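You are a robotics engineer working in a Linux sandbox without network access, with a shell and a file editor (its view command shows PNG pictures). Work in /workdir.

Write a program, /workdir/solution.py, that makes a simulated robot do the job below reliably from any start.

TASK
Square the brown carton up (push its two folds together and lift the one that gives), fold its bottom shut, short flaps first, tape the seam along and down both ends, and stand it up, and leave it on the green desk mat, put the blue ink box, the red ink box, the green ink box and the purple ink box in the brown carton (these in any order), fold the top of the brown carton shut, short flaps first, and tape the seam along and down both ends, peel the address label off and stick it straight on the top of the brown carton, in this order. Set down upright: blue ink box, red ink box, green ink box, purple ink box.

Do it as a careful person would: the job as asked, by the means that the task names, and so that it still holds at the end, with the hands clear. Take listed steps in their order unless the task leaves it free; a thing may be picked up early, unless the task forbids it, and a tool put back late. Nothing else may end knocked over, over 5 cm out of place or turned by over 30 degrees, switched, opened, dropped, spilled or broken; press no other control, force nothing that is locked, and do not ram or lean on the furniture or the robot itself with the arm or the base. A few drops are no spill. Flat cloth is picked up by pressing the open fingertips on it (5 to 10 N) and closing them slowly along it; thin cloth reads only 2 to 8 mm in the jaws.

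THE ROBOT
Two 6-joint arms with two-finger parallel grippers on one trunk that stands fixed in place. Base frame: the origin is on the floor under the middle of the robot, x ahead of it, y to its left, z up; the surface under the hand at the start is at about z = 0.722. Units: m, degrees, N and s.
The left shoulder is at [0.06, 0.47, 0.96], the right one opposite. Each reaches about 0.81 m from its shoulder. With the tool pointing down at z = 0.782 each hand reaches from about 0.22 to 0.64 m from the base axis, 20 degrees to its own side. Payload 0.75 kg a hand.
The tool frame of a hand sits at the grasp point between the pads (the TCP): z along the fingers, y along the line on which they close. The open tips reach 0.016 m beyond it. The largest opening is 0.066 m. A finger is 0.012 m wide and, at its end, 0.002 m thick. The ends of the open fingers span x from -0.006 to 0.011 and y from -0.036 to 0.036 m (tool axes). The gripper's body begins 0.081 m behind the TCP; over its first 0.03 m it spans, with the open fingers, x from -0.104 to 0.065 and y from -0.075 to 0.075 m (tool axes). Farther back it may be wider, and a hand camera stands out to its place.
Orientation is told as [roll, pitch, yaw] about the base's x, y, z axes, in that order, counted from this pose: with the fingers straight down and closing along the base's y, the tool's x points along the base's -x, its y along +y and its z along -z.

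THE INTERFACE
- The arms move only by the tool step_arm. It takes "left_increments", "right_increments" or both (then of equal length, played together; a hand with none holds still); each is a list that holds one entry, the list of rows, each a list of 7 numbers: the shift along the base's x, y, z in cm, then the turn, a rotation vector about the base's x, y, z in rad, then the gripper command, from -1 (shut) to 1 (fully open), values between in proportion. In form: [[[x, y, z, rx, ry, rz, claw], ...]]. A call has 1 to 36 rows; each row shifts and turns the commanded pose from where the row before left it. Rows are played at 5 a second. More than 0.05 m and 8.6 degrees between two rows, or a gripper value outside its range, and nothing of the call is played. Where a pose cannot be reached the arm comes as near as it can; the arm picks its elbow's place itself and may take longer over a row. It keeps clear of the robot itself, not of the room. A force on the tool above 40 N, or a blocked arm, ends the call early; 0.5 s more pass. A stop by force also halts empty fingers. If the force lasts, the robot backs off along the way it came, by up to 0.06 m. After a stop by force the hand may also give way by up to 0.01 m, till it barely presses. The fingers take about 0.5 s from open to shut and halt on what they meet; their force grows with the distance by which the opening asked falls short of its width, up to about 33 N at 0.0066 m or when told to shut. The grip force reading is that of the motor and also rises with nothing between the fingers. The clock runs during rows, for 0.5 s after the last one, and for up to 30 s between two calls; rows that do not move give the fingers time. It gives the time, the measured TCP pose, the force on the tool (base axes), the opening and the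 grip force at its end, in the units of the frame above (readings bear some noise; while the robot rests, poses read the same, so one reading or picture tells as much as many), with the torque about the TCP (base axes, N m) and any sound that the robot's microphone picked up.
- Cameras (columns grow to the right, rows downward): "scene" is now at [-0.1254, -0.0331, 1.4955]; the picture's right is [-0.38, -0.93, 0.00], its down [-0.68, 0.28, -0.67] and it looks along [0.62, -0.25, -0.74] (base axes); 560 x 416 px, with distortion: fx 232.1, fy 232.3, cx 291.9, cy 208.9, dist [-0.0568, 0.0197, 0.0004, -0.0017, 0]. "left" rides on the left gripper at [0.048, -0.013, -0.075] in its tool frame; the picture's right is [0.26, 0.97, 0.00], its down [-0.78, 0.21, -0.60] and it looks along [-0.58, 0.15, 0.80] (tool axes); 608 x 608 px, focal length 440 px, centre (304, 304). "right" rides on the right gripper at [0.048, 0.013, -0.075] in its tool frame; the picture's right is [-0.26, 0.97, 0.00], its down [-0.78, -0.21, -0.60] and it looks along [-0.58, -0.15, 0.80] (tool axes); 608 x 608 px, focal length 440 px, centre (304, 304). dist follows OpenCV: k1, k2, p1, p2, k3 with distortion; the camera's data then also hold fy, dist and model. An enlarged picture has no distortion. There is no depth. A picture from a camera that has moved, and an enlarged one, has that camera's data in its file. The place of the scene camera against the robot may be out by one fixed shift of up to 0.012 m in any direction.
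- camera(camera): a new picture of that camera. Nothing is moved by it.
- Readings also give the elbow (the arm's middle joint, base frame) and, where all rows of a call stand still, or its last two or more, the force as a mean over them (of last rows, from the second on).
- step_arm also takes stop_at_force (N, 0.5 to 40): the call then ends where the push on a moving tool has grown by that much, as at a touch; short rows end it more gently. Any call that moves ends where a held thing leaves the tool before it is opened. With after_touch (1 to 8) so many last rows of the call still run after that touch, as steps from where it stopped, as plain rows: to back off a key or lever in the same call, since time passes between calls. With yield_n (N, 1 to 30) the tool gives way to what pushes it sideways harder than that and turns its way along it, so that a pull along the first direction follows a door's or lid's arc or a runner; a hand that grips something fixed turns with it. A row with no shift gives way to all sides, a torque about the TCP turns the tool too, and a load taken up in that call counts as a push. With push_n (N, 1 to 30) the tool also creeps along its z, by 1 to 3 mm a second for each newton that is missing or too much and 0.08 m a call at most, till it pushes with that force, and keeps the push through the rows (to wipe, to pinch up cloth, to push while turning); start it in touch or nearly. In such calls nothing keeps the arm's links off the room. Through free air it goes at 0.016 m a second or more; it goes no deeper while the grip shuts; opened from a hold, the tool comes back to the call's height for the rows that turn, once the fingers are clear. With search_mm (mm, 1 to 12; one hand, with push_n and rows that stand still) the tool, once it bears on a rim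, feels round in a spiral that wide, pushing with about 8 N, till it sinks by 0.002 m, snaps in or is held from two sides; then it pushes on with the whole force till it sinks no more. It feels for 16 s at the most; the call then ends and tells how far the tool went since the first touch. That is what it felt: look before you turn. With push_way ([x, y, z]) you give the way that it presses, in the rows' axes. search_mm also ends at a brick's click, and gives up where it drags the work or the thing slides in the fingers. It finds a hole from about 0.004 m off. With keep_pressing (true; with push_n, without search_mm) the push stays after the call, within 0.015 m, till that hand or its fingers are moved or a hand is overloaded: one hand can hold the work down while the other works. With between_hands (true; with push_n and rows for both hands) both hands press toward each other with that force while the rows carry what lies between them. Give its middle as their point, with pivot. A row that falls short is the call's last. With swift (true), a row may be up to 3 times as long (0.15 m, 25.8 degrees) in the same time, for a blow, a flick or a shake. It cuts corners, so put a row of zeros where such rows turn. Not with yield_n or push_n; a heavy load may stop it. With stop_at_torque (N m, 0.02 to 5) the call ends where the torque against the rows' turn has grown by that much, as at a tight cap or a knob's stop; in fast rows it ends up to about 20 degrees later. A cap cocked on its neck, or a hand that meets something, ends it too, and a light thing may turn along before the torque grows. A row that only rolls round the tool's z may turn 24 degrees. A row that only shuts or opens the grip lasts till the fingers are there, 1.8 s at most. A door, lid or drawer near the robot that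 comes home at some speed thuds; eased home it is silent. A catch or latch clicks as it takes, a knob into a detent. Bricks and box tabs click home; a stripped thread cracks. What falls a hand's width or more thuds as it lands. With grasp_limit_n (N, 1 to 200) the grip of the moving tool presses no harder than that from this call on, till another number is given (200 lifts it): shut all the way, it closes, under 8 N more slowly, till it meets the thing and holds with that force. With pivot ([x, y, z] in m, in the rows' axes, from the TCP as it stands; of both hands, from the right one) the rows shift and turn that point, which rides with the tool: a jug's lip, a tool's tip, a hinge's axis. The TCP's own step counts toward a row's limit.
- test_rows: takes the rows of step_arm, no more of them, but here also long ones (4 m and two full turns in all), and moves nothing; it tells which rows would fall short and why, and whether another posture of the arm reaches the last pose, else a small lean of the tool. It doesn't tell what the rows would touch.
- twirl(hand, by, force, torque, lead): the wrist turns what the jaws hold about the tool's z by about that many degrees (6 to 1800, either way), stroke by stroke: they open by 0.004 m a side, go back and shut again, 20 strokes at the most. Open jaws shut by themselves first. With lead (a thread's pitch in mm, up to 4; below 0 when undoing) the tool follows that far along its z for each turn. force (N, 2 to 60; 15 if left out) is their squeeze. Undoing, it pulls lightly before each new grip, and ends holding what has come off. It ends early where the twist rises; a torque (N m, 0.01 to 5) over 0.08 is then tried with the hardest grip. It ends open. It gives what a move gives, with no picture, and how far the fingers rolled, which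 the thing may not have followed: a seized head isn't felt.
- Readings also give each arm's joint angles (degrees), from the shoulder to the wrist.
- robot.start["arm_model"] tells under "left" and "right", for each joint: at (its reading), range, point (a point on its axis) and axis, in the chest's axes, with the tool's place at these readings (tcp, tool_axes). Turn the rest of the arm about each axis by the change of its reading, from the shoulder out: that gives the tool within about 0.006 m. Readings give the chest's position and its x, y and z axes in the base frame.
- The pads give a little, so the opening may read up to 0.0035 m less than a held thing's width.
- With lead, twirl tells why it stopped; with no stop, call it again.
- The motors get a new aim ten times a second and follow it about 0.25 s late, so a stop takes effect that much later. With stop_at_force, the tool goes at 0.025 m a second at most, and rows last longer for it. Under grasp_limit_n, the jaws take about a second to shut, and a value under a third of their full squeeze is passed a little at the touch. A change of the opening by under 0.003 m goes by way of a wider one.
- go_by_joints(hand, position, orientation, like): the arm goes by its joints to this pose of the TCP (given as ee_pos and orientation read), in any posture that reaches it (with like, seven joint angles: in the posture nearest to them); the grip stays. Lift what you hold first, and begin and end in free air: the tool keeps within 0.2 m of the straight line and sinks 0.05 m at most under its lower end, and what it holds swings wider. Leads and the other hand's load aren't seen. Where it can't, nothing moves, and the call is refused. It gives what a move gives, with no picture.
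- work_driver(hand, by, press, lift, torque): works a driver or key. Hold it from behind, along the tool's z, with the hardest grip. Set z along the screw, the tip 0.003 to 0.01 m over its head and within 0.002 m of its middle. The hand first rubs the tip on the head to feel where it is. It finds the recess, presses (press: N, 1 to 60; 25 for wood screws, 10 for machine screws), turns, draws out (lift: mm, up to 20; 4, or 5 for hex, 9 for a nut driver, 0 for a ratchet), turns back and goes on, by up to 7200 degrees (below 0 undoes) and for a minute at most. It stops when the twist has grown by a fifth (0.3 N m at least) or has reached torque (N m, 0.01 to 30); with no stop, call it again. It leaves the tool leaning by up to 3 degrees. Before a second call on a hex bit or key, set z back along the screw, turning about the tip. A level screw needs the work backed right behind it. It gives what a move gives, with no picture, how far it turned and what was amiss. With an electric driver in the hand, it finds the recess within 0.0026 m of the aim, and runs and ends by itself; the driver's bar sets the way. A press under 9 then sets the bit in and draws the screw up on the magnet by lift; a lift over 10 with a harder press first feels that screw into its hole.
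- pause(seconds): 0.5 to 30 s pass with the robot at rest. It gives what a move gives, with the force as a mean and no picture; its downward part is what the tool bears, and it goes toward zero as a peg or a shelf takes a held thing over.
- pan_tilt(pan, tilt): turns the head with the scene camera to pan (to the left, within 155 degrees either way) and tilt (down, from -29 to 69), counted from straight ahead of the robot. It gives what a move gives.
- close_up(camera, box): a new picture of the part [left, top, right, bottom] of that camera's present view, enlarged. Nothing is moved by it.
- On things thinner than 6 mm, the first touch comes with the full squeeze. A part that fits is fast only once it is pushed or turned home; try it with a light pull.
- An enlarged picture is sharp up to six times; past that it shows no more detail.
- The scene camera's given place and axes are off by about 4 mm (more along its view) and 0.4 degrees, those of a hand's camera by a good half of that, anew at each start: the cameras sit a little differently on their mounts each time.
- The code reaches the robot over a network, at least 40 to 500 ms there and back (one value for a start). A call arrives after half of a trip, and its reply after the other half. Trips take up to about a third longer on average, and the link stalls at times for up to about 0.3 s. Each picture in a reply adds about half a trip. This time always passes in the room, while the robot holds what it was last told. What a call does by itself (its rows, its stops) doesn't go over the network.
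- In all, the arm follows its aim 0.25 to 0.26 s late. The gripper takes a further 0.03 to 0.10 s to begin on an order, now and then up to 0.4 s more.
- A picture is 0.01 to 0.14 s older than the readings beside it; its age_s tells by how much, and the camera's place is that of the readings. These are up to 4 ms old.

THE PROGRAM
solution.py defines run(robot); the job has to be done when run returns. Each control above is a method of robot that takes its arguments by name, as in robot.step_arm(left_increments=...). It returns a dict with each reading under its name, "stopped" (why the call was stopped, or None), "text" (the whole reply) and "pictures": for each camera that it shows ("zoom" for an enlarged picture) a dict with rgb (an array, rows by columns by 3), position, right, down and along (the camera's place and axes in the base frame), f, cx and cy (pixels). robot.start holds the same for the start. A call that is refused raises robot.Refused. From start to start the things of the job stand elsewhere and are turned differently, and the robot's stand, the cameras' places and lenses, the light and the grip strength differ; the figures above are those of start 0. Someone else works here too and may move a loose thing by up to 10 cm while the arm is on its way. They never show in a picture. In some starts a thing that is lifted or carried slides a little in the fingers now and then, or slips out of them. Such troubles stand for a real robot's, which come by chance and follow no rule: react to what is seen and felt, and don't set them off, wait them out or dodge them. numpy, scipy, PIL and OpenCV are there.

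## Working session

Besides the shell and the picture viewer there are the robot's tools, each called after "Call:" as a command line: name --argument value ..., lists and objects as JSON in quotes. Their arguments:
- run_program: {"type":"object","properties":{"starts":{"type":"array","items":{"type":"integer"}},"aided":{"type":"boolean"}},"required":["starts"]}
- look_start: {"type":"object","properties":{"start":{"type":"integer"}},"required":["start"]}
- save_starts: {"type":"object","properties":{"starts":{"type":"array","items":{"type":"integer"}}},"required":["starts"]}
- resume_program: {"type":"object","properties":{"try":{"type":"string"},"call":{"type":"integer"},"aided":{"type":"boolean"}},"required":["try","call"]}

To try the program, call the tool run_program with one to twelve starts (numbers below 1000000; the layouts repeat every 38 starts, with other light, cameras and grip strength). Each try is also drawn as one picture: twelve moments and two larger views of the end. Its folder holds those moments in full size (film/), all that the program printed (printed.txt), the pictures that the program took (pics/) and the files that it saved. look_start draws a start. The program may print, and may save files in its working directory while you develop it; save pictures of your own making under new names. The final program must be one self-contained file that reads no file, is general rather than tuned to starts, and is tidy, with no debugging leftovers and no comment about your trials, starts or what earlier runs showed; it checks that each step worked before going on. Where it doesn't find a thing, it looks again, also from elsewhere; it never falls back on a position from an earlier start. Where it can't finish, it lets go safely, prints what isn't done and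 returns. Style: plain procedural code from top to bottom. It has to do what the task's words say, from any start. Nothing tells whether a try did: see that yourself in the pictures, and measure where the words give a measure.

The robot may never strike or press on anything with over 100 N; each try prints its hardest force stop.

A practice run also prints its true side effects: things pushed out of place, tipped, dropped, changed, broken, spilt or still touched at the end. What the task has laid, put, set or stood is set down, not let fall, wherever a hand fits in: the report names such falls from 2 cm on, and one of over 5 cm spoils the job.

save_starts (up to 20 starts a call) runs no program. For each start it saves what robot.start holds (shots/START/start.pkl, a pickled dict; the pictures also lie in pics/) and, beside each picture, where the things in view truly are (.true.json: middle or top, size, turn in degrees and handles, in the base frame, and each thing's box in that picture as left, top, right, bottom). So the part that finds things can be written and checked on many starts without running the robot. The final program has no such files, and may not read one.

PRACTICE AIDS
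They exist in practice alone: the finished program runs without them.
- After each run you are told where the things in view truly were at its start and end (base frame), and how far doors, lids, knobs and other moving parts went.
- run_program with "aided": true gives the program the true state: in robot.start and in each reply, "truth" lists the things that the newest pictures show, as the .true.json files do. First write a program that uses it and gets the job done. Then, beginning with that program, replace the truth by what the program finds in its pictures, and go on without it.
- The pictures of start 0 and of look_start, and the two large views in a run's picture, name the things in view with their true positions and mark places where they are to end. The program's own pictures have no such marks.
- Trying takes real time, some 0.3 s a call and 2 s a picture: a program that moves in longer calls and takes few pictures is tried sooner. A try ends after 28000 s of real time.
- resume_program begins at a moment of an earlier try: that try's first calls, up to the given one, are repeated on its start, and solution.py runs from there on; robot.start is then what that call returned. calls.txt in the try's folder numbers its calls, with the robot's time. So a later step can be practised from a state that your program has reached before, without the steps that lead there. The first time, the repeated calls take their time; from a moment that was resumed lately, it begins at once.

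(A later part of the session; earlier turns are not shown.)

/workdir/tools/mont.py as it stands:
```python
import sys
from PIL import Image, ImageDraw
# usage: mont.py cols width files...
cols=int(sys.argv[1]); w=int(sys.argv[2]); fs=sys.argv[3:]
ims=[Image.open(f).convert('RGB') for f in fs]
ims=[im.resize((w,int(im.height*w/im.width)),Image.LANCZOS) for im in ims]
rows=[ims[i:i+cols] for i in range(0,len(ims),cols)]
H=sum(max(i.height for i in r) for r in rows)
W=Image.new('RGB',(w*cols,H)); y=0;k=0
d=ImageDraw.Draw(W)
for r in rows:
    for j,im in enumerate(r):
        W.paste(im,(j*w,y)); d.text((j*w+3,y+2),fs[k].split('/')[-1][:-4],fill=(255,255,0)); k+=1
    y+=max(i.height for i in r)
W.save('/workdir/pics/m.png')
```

```bash
cd /workdir && tail -n +4 runs/043*/solution.py; grep -E "roller|!!" runs/043*/log.txt | cut -c1-110 | head -24; echo ------; tail -n +4 runs/040*/solution.py;  grep -E "roller|!!" runs/040*/log.txt | cut -c1-100 | head -20
```

```text
    P=begin(robot,'042',239); h='right'
    E,t=W.x
    def look_(): 
        zoom(E,0.12); st(h); troller(E,t)
    def at(s,z,tilt): return gtool(E+s*t+z*Z,tilt,t)
    def inspect():
        p=at(-0.09,0.03,-5); p.p=p.p+0.03*X; move(h,at(0,0.1,-5),p,rest=2); cam(h)
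    move(h,at(0.01,0.018,0),at(0.012,0.012,0),speed=0.03); look_()
    W.arm[h].push=-7*Z; move(h,pose(),rest=3); look_()
    W.arm[h].push=0*t; inspect()
    move(h,at(-0.03,-0.08,-30),at(-0.012,-0.08,-30),speed=0.05)
    W.arm[h].push=7*t; move(h,pose(),rest=2); look_()
    for z in np.arange(-0.075,-0.005,0.005): move(h,at(-0.012,z,-30),speed=0.03); L(round(z*1000),jaw_gap(h),end='; ')
    look_()
    W.arm[h].push=0*t; move(h,at(-0.03,0,-30),at(-0.03,0.05,-10)); inspect(); tbox()
   roller 6 -8 12 tilt 1 axis 1 -2 G -51 19 13 beta 34 twist 1
  !! 242 step_arm heard: rip
   roller 8 -9 12 tilt 0 axis 1 -2 G -51 19 14 beta 34 twist 0
  !! 244 step_arm heard: snap
   roller -14 -5 -81 tilt -30 axis 2 -1 G -51 21 13 beta 34 twist 1
-75 0.0221; -70 0.0221; -65 0.0221; -60 0.0222; -55 0.0222;   !! 254 step_arm heard: rip
-50 0.0222; -45 0.0222; -40 0.0222; -35 0.0222;   !! 258 step_arm heard: rip
   roller -12 -1 -15 tilt -29 axis 2 0 G -50 22 13 beta 34 twist 3
  !! 265 step_arm heard: snap
------
    P=begin(robot,'037','near'); h='right'
    b=tbox(D.truth); u=heading(yaw_of(b.R[:,0])); c=b.c; v=np.cross(Z,u); t=-u
    W.g=(np.array([-.051,.019,.012]), 33)
    E=c+0.1037*u+0.06*Z; W.x=E,t
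    def look_(): 
        zoom(c+0.09*Z+0.05*u,0.15); st(h); troller(E,t)
    def at(s,z,tilt): return gtool(E+s*t+z*Z,tilt,t)
    W.arm['left'].push=-6*Z; move('left',pose())
    move(h,at(-0.03,-0.04,-5),at(-0.012,-0.04,-5),speed=0.03)
    for f in (2,3,4,5,6,7,8,9,10):
        W.arm[h].push=f*t; move(h,pose(),rest=2)
        if W.heard: L([k for k in W.reading if not k.startswith(('left','right'))]); break
        if jaw_gap(h)>0.023: break
    look_()
    for z in (-0.03,-0.02,-0.01): move(h,at(-0.012,z,-5),speed=0.03); st(h)
    look_(); mark('wall')
    W.arm[h].push=0*t
    move(h,at(-0.012,0.014,-5),at(0.008,0.012,-5),speed=0.03); look_(); cam(h); W.heard=[]
    for f in (2,3,4,5,6,7,8,9,10):
        W.arm[h].push=-f*Z; move(h,at(0.012,0.009,0),rest=2)
        if W.heard: break
    look_()
    for s in (0.03,0.05,0.07,0.09): move(h,at(s,0.009,5),speed=0.03); st(h)
    look_(); tbox()
    mark('mid')
    W.arm[h].push=0*t
    move(h,at(0.09,0.04,5),speed=0.03); look_()
    move(h,at(0.09,0.10,5),speed=0.03); look_(); cam('left'); cam(h)
    mark('up')
   roller -11 0 -40 tilt -3 axis -2 -2 G -51 19 13 beta 34 twist 0
   roller -13 8 -16 tilt -2 axis -3 0 G -51 19 13 beta 34 twist 1
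   roller 1 -3 11 tilt -4 axis 1 0 G -51 20 13 beta 33 twist 1
  !! 247 step_arm heard: rip
   roller 6 -4 9 tilt 1 axis 1 0 G -52 20 13 beta 33 twist 1
  !! 249 step_arm heard: rip
  !! 250 step_arm heard: rip
  !! 251 step_arm heard: rip
  !! 252 step_arm heard: rip
   roller 84 -4 8 tilt 6 axis 1 0 G -51 20 13 beta 33 twist 1
   roller 85 -3 38 tilt 6 axis 1 0 G -51 20 12 beta 33 twist 1
  !! 256 step_arm heard: snap
   roller 87 -1 99 tilt 5 axis 0 0 G -51 20 13 beta 33 twist 1
```

```bash
cd /workdir && python3 tools/mont.py 3 420 $(ls runs/043*/s*.png | tail -3) $(ls runs/040*/s*.png | tail -3)
```

```text
(no output)
```

View /workdir/pics/m.png

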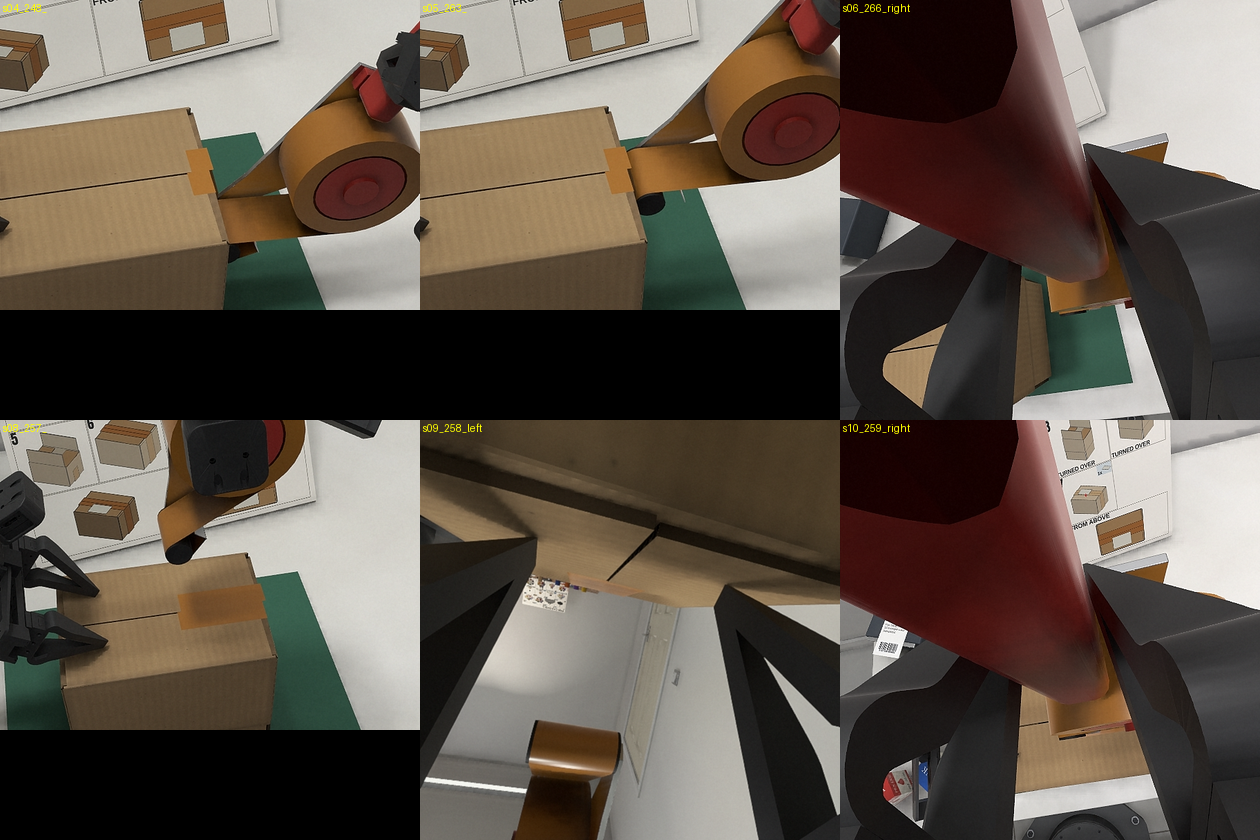

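```bash
cd /workdir; wc -l src/*.py dev/*.py tools/*
```

```text
   237 src/10_kin.py
   263 src/20_move.py
    89 src/25_plan.py
   265 src/30_see.py
   324 src/40_things.py
    79 src/45_find.py
   119 src/50_inks.py
   189 src/60_carton.py
   216 dev/harness.py
    49 dev/kin.py
   107 dev/lib0.py
    20 dev/off.py
     3 tools/build.py
    10 tools/crop.py
    27 tools/dry.py
    33 tools/k1.py
    33 tools/k2.py
    21 tools/k3.py
    11 tools/k4.py
    18 tools/k5.py
     1 tools/last.sh
    15 tools/mont.py
    20 tools/plot.py
    46 tools/pnp.py
    18 tools/summ.py
     6 tools/truth.py
     1 tools/v.sh
  2220 total
```

```bash
cd /workdir; cat src/10_kin.py src/20_move.py
```

```text
"""Set up a flat carton, tape its bottom, pack four ink boxes, tape its top and label it."""
from itertools import product
from types import SimpleNamespace as Record

import cv2
import numpy as np
from scipy import ndimage
from scipy.optimize import least_squares
from scipy.spatial.transform import Rotation

HANDS = ("left", "right")
X, Y, Z = np.eye(3)
MAT_Z, TABLE_Z = 0.722, 0.720
MAT_SIZE = np.array([0.30, 0.40])

# All that is known at the moment: the robot, its newest readings, both arms and the things.
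W = Record()


class Stuck(Exception):
    """A step could not be done."""


# ---------------------------------------------------------------- geometry

def unit(v):
    v = np.asarray(v, float)
    return v / np.linalg.norm(v)


def dist(a, b):
    return float(np.linalg.norm(np.subtract(a, b)))


def cos(degrees):
    return np.cos(np.radians(degrees))


def sin(degrees):
    return np.sin(np.radians(degrees))


def wrap(angle, period=360.0):
    return (angle + period / 2) % period - period / 2


def heading(yaw):
    return np.array([cos(yaw), sin(yaw), 0.0])


def yaw_of(v):
    return float(np.degrees(np.arctan2(v[1], v[0])))


def from_rotvec(v):
    return cv2.Rodrigues(np.array(v, float))[0]


def to_rotvec(R):
    return Rotation.from_matrix(R).as_rotvec()


def turn(axis, degrees):
    return from_rotvec(unit(axis) * np.radians(degrees))


def angle_between(R1, R2):
    return float(np.degrees(np.arccos(np.clip((np.trace(R1.T @ R2) - 1) / 2, -1, 1))))


def frame(z, x=None, y=None):
    """Axes with the given z, and with x (or y) as near as can be to the given direction."""
    z = unit(z)
    x = unit(np.cross(y, z) if x is None else x - z * (z @ x))
    return np.column_stack([x, np.cross(z, x), z])


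def leaning(yaw, lean, roll=0.0):
    """Tool axes: fingers down, then swung by lean toward yaw; at roll 0 the camera is below."""
    return turn(Z, yaw) @ turn(Y, -lean) @ np.diag([-1.0, 1, -1]) @ turn(Z, roll)


# ---------------------------------------------------------------- arm model

SHOULDER = {"left": np.array([0.06, 0.47, 0.96]), "right": np.array([0.06, -0.47, 0.96])}
JOINT_SIGN = {"left": np.array([-1.0, 1, 1, -1, 1, -1]), "right": np.ones(6)}
JOINT_LOW = np.array([-175.0, -104, 14, -175, -105, -175])
JOINT_HIGH = np.array([175.0, 70, 178, 175, 126, 175])
UPPER_ARM, FOREARM, HAND_LENGTH, UPPER_ARM_RISE = 0.30584, 0.3, 0.1998, 78.78
JOINT_GIVE = np.array([0.72, 0.147, 0.12, 0.9, 0.5, 5.5])  # degrees per N m
TIP = 0.016
FLANGE_TO_TOOL = np.array([[0.0, 0, 1], [0, 1, 0], [-1, 0, 0]])
# Errors of an arm: six joint zeros, its foot's shift and tilt, two link lengths, camera mount.
ARM_ERROR_SPREAD = np.array([0.7, 0.7, 0.7, 2, 2, 2, 0.004, 0.004, 0.003, 0.006, 0.006, 0.001, 0.001,
                             0.003, 0.003, 0.003, 0.004, 0.004, 0.004])
NO_ERROR = np.zeros(len(ARM_ERROR_SPREAD))


def chain(hand, q, error=NO_ERROR):
    """Fingertip place, tool axes, joint axes and joint places at these joint angles."""
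    q = q + error[:6]
    shoulder = SHOULDER[hand] + error[6:9]
    R1 = from_rotvec([error[9], error[10], 0]) @ turn(Z, q[0])
    R3 = R1 @ turn(Y, q[1] + q[2] - 90)
    R4 = R3 @ turn(X, q[3])
    R = R4 @ turn(Y, q[4]) @ turn(X, q[5]) @ FLANGE_TO_TOOL
    rise = UPPER_ARM_RISE - q[1]
    elbow = shoulder + (UPPER_ARM + error[11]) * (R1 @ [cos(rise), 0, sin(rise)])
    wrist = elbow + (FOREARM + error[12]) * R3[:, 0]
    axes = np.array([R1[:, 2], R1[:, 1], R1[:, 1], R3[:, 0], R4[:, 1], R[:, 2]])
    places = np.array([shoulder, shoulder, elbow, wrist, wrist, wrist])
    return wrist + (HAND_LENGTH + TIP) * R[:, 2], R, axes, places


def postures(hand, p, R):
    """Both sets of joint angles that put the fingertips at p; none if that is out of reach."""
    error = W.arm[hand].error
    foot = from_rotvec([error[9], error[10], 0])
    wrist = foot.T @ (p - (HAND_LENGTH + TIP) * R[:, 2] - SHOULDER[hand] - error[6:9])
    a, b, c = UPPER_ARM + error[11], FOREARM + error[12], np.linalg.norm(wrist)
    if not 0.1 < c < a + b:
        return []
    line = np.degrees(np.arcsin(wrist[2] / c))
    upper = line + np.degrees(np.arccos((a * a + c * c - b * b) / (2 * a * c)))
    fore = line - np.degrees(np.arccos((b * b + c * c - a * a) / (2 * b * c)))
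    q1, q2 = yaw_of(wrist), UPPER_ARM_RISE - upper
    M = (foot @ turn(Z, q1) @ turn(Y, -fore)).T @ R @ FLANGE_TO_TOOL.T
    q4, q5, q6 = np.degrees([np.arctan2(M[1, 0], -M[2, 0]), np.arccos(np.clip(M[0, 0], -1, 1)),
                             np.arctan2(M[0, 1], M[0, 2])])
    return [wrap(np.array([q1, q2, 90 - q2 - fore, *wrist_angles]) - error[:6])
            for wrist_angles in ((q4, q5, q6), (q4 + 180, -q5, q6 + 180))]


def posture_near(hand, p, R, near):
    options = [near + wrap(q - near) for q in postures(hand, p, R)]
    return min(options, key=lambda q: np.abs(q - near).sum(), default=None)


def joint_room(q):
    """Degrees left to the nearest end of a joint."""
    return -99.0 if q is None else float(min((q - JOINT_LOW).min(), (JOINT_HIGH - q).min()))


def joint_lag(hand, q, way):
    """Degrees by which the joints rest off their command after moving that way (+1 or -1)."""
    p, R, axes, places = chain(hand, q)
    masses = [(0.8, p - 0.126 * R[:, 2] - 0.01 * R[:, 0], 6),
              (0.85, 0.35 * places[2] + 0.65 * places[3], 3),
              (0.8, 0.3 * places[1] + 0.7 * places[2], 2)]
    load = W.arm[hand].load
    if load:
        masses.append((load.mass, p + R @ load.centre, 6))
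        p = p + R @ load.contact
    torque = np.zeros(6)
    for mass, centre, joints in masses:
        lever = centre - places[:joints]
        torque[:joints] += 9.8 * mass * (lever[:, 0] * axes[:joints, 1] - lever[:, 1] * axes[:joints, 0])
    sag = np.array([0, 0.147, 0.12, 0.9, 0.45, 1.5]) * torque
    friction = np.array([0.08, 0.05, 0.05, 0.17, 0.22, 0.2])
    friction = friction + np.array([0, 0.095, 0.09, 0.2, 0.2, 0.5]) * np.abs(torque)
    pushed = JOINT_GIVE * (np.cross(p - places, W.arm[hand].push) * axes).sum(1)
    return sag - way * friction - pushed


# ---------------------------------------------------------------- clearance

def grid(xs, ys, zs, radius):
    return [(x, y, z, radius) for x in xs for y in ys for z in zs]


# Balls (x, y, z, radius) that cover the gripper's body, in tool axes from the fingertips.
BODY_BALLS = np.array(
    grid((-0.013, 0.013), np.linspace(-0.063, 0.063, 8), (-0.108, -0.122), 0.014)
    + grid((0.035, 0.053), (-0.011, 0.011), (-0.099,), 0.013)
    + grid((-0.098,), (-0.012, 0.012), (-0.125, -0.14), 0.018)
    + grid((-0.078, -0.05), (0,), (-0.138,), 0.024)
    + grid((-0.02,), (0,), (-0.125,), 0.026)
    + grid((0,), (0,), (-0.15, -0.18, -0.21), 0.034))


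def finger_balls(gap):
    balls = []
    for back in np.linspace(0.003, 0.087, 15):
        half = min(0.003 + 0.32 * back, 0.026)
        thick = min(0.4 * back, 0.023)
        middle = 0.0025 * (1 - back / 0.1)
        sides = [side * (gap / 2 + out) for side in (-1, 1) for out in (0.003, thick)]
        balls += grid((middle - half, middle + half), sides, (-back,), 0.003)
    return np.array(balls)


def arm_balls(hand, q, gap=None, load=True):
    """Balls that cover the forearm and the hand; the fingers only if their gap is given."""
    p, R, _, places = chain(hand, q, W.arm[hand].error)
    parts = [BODY_BALLS] if gap is None else [BODY_BALLS, finger_balls(gap)]
    if load and W.arm[hand].load:
        parts.append(W.arm[hand].load.balls)
    balls = np.vstack(parts)
    balls[:, :3] = p + balls[:, :3] @ R.T
    forearm = np.column_stack([np.linspace(places[2], places[3], 9), np.full(9, 0.042)])
    return np.vstack([balls, forearm])


def block(centre, axes, size):
    return Record(centre=np.array(centre, float), axes=axes, half=np.array(size) / 2)


def gap_to_blocks(balls, blocks):
    least = 1.0
    for b in blocks:
        beyond = np.abs((balls[:, :3] - b.centre) @ b.axes) - b.half
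        outside = np.linalg.norm(np.maximum(beyond, 0), axis=1) + np.minimum(beyond.max(1), 0)
        least = min(least, (outside - balls[:, 3]).min())
    return float(least)


def gap_between(a, b):
    square = (a[:, None, 0] - b[:, 0]) ** 2 + (a[:, None, 1] - b[:, 1]) ** 2 + (a[:, None, 2] - b[:, 2]) ** 2
    return float((np.sqrt(square) - a[:, 3:] - b[:, 3]).min())


def obstacles(*except_for):
    return [b for name, blocks in W.blocks.items() if name not in except_for for b in blocks]


def other(hand):
    return HANDS[hand == "left"]


def clearance(hand, q, gap=None, ignore=(), load=True):
    """Distance from the arm in that posture to the things about and to the other arm."""
    balls = arm_balls(hand, q, gap, load)
    least = gap_to_blocks(balls, obstacles(*ignore))
    if "arm" not in ignore:
        mate = W.arm[other(hand)]
        least = min(least, gap_between(balls, arm_balls(other(hand), mate.q, mate.gap)) - 0.01)
    return least
# ---------------------------------------------------------------- moving

OPEN = 0.066
PARKED = {"left": np.array([10.0, -20, 95, 0, 95, 0]), "right": np.array([-35.0, -20, 95, 0, 95, 0])}


def note(reply):
    W.reading = reply
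    W.heard += (reply.get("heard") or "").replace(",", " ").split()
    return reply


def read_joints(hand):
    return np.delete(W.reading[hand + "_joint angles"], 2) * JOINT_SIGN[hand]


def read_pose(hand):
    R = Rotation.from_euler("xyz", W.reading[hand + "_orientation"], degrees=True).as_matrix()
    return np.array(W.reading[hand + "_ee_pos"]), R @ np.diag([-1.0, 1, -1])


def where(hand):
    """The true place of the fingertips and the true tool axes."""
    return chain(hand, read_joints(hand), W.arm[hand].error)[:2]


def force(hand):
    return np.array(W.reading[hand + "_ft_force"])


def jaw_gap(hand):
    return W.reading[hand + "_finger_gap"]


def tcp_pose(hand, q):
    p, R = chain(hand, q)[:2]
    return p - TIP * R[:, 2], R


def adopt_measured(hand):
    arm = W.arm[hand]
    arm.command, arm.q, arm.trim = read_pose(hand), read_joints(hand), np.zeros(6)
    arm.p, arm.R = where(hand)


def row_to(hand, q, gap):
    """The row that brings the joints to q, with their lag allowed for."""
    arm = W.arm[hand]
    arm.way = np.clip(arm.way + (q - arm.q) / 0.25, -1, 1)
    p, R = tcp_pose(hand, q - joint_lag(hand, q, arm.way) + arm.trim)
    shift, spin = p - arm.command[0], to_rotvec(R @ arm.command[1].T)
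    shift *= min(1, 0.0495 / (np.linalg.norm(shift) + 1e-9))
    spin *= min(1, 0.148 / (np.linalg.norm(spin) + 1e-9))
    arm.command = arm.command[0] + shift, from_rotvec(spin) @ arm.command[1]
    arm.q, arm.gap = q, gap
    arm.p, arm.R = chain(hand, q, arm.error)[:2]
    return [float(v) for v in (*(100 * shift), *spin, np.clip(2 * gap / OPEN - 1, -1, 1))]


def play(steps, rest=0, **options):
    """Play lists of (joint angles, gap) for one or both hands; False if the robot stopped."""
    count = max(map(len, steps.values())) + rest
    for first in range(0, count, 36):
        span = range(first, min(first + 36, count))
        rows = {hand + "_increments": [[row_to(hand, *path[min(i, len(path) - 1)]) for i in span]]
                for hand, path in steps.items()}
        if note(W.robot.step_arm(**rows, **options))["stopped"]:
            for hand in steps:
                adopt_measured(hand)
            return False
    return True


def pose(p=None, R=None, gap=None):
    """A way point for the fingertips; what is left out stays as it is."""
    return Record(p=p, R=R, gap=gap)


def straight_steps(paths, speed, spin_speed, start=None):
    """Joint steps along straight lines through the way points; None if they cannot be reached."""
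    now = start or {hand: W.arm[hand] for hand in paths}
    now = {hand: Record(p=a.p, R=a.R, gap=a.gap, q=a.q) for hand, a in now.items()}
    steps = {hand: [] for hand in paths}
    for i in range(max(map(len, paths.values()))):
        ends, seconds = {}, 0.0
        for hand, path in paths.items():
            a, b = now[hand], path[min(i, len(path) - 1)]
            b = pose(*(old if new is None else new for old, new in zip((a.p, a.R, a.gap), (b.p, b.R, b.gap))))
            seconds = max(seconds, dist(a.p, b.p) / speed, angle_between(a.R, b.R) / spin_speed)
            ends[hand] = b
        count = max(1, int(np.ceil(5 * seconds - 0.01)))
        for hand, b in ends.items():
            a = now[hand]
            b.q, spin = a.q, to_rotvec(b.R @ a.R.T)
            for t in np.arange(1, count + 1) / count:
                b.q = posture_near(hand, a.p + t * (b.p - a.p), from_rotvec(t * spin) @ a.R, b.q)
                if joint_room(b.q) < 0:
                    return None
                steps[hand].append((b.q, a.gap + t * (b.gap - a.gap)))
        now = ends
    return steps


def move_both(paths, speed=0.1, spin_speed=30.0, rest=0, **options):
    steps = straight_steps(paths, speed, spin_speed)
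    if steps is None:
        raise Stuck("a place is out of reach")
    return play(steps, rest, **options)


def move(hand, *path, **options):
    return move_both({hand: path}, **options)


def shift(hand, by, **options):
    return move(hand, pose(W.arm[hand].p + by), **options)


def set_jaws(hand, gap, rest=3, **options):
    return play({hand: [(W.arm[hand].q, gap)]}, rest, **options)


def settle(*hands, within=0.0015):
    """In free air, trim the command until the fingertips are where they should be."""
    for _ in range(4):
        off = [h for h in hands
               if dist(where(h)[0], W.arm[h].p) > within or angle_between(where(h)[1], W.arm[h].R) > 1.0]
        if not off:
            return
        for hand in off:
            W.arm[hand].trim = W.arm[hand].trim + 0.9 * (W.arm[hand].q - read_joints(hand))
        play({hand: [(W.arm[hand].q, W.arm[hand].gap)] for hand in off}, rest=1)


def wait(seconds):
    note(W.robot.pause(seconds=seconds))


def relax(*hands):
    for hand in hands:
        W.arm[hand].push = np.zeros(3)


def to_lower_tip(R, gap):
    """From the middle between the fingertips to the lower one."""
    return -gap / 2 * R[:, 1] * np.sign(R[2, 1])


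def feel_ground(*hands):
    """Set the fingertips down on what is just below them; gives how much too high each hand is read."""
    ground = {}
    for hand in hands:
        arm = W.arm[hand]
        tip = to_lower_tip(arm.R, arm.gap)
        arm.push, ground[hand] = -4 * Z, ground_at(arm.p + tip, 0.003) - tip[2]
    move_both({hand: [pose(at_height(W.arm[hand].p, ground[hand]))] for hand in hands}, speed=0.03, rest=2)
    felt = {hand: where(hand)[0][2] for hand in hands}
    relax(*hands)
    move_both({hand: [pose(at_height(W.arm[hand].p, felt[hand] + 0.001))] for hand in hands})
    return {hand: felt[hand] - ground[hand] for hand in hands}


def lean_in(hand, limit, share=0.8):
    """In touch with something, raise the push by what it takes to bring the fingertips to their aim."""
    arm = W.arm[hand]
    p, _, axes, places = chain(hand, arm.q)
    levers = np.cross(axes, p - places)
    give = levers.T @ np.diag(np.radians(JOINT_GIVE)) @ levers
    arm.push = arm.push + share * np.linalg.solve(give, arm.p - where(hand)[0])
    arm.push *= min(1, limit / (np.linalg.norm(arm.push) + 1e-9))


def joint_steps(hand, corners, gap, speed):
    """Joint steps along straight lines in joint space, eased in and out."""
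    steps, legs = [], []
    for a, b in zip(corners, corners[1:]):
        if a[4] * b[4] < 0:  # Through the stretched wrist only that one joint may move.
            straight, bend = a + (b - a) * a[4] / (a[4] - b[4]), np.eye(6)[4] * 9 * np.sign(a[4])
            legs += [(a, straight + bend), (straight + bend, straight - bend), (straight - bend, b)]
        else:
            legs.append((a, b))
    for a, b in legs:
        poses = [chain(hand, q)[:2] for q in np.linspace(a, b, 7)]
        pace = max(max(dist(p[0], q[0]) / speed, angle_between(p[1], q[1]) / (200 * speed))
                   for p, q in zip(poses, poses[1:]))
        count = int(max(30 * pace, np.abs(b - a).max() / 9)) + 1
        shares = np.cumsum([0.5] + [1.0] * count + [0.5])
        steps += [(a + (b - a) * t, gap) for t in shares / shares[-1]]
    return steps


def lifted(hand, q, height):
    """A posture with the same wrist angles and the wrist higher, and drawn in if need be."""
    rise = np.degrees(height / 0.45)
    return np.clip(q + [0, -1.3 * rise, 0.5 * rise, 0, 0.8 * rise * cos(q[3]), 0], JOINT_LOW + 2, JOINT_HIGH - 2)


def plan_route(hand, goal, gap):
    """Corners of the shortest of a few routes in joint space that keeps clear of everything."""
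    start = W.arm[hand].q
    routes = [[start, goal]]
    for height in (0.06, 0.13, 0.22):
        a, b = lifted(hand, start, height), lifted(hand, goal, height)
        routes += [[start, b, goal], [start, a, goal], [start, a, b, goal]]
    for height in (0.06, 0.13, 0.22):
        a, b = lifted(hand, start, height), lifted(hand, goal, height)
        aside = PARKED[hand][:3]
        routes.append([start, a, np.r_[aside, a[3:]], np.r_[aside, b[3:]], b, goal])
    ends = [(q, clearance(hand, q, gap)) for q in (start, goal)]
    best, best_lack = None, 1.0
    for route in routes:
        lack = 0.0
        for q, _ in joint_steps(hand, route, gap, 0.12):
            wanted = min([0.035] + [room - 0.002 + 0.001 * np.abs(q - end).max() for end, room in ends])
            lack = max(lack, wanted - clearance(hand, q, gap))
            if lack >= best_lack:
                break
        if lack < best_lack:
            best, best_lack = route, lack
        if lack == 0:
            break
    if best_lack > 0.03:
        raise Stuck("the %s arm finds no free way" % hand)
    return best


def travel(hand, goal, gap=None, speed=0.18):
    """Go to these joint angles through free air."""
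    gap = W.arm[hand].gap if gap is None else gap
    for _ in range(3):
        W.arm[hand].trim = np.zeros(6)
        went = play({hand: joint_steps(hand, plan_route(hand, goal, gap), gap, speed)})
        if not went and W.arm[hand].load:
            return False
        if went:
            if np.abs(read_joints(hand) - goal).max() > 4 or dist(where(hand)[0], W.arm[hand].p) > 0.015:
                go_by_joints(hand, goal)
            return True
    raise Stuck("the %s arm is blocked" % hand)


def go_by_joints(hand, q):
    """Let the robot take the arm to these joint angles, which also makes its command known."""
    arm = W.arm[hand]
    arm.way, arm.trim = np.clip((q - read_joints(hand)) / 2, -1, 1), np.zeros(6)
    p, R = tcp_pose(hand, q - joint_lag(hand, q, arm.way))
    angles = Rotation.from_matrix(R @ np.diag([-1.0, 1, -1])).as_euler("xyz", degrees=True)
    try:
        note(W.robot.go_by_joints(hand=hand, position=p.tolist(), orientation=angles.tolist(),
                                  like=np.insert(q * JOINT_SIGN[hand], 2, 0).tolist()))
    except W.robot.Refused as refusal:
        adopt_measured(hand)
        raise Stuck("the %s arm cannot get to where it is needed" % hand) from refusal
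    arm.command, arm.q = (p, R), q
    arm.p, arm.R = chain(hand, q, arm.error)[:2]
    if W.reading["stopped"]:
        adopt_measured(hand)


def park(*hands):
    for hand in hands:
        if np.abs(W.arm[hand].q - PARKED[hand]).max() > 1:
            travel(hand, PARKED[hand])
```

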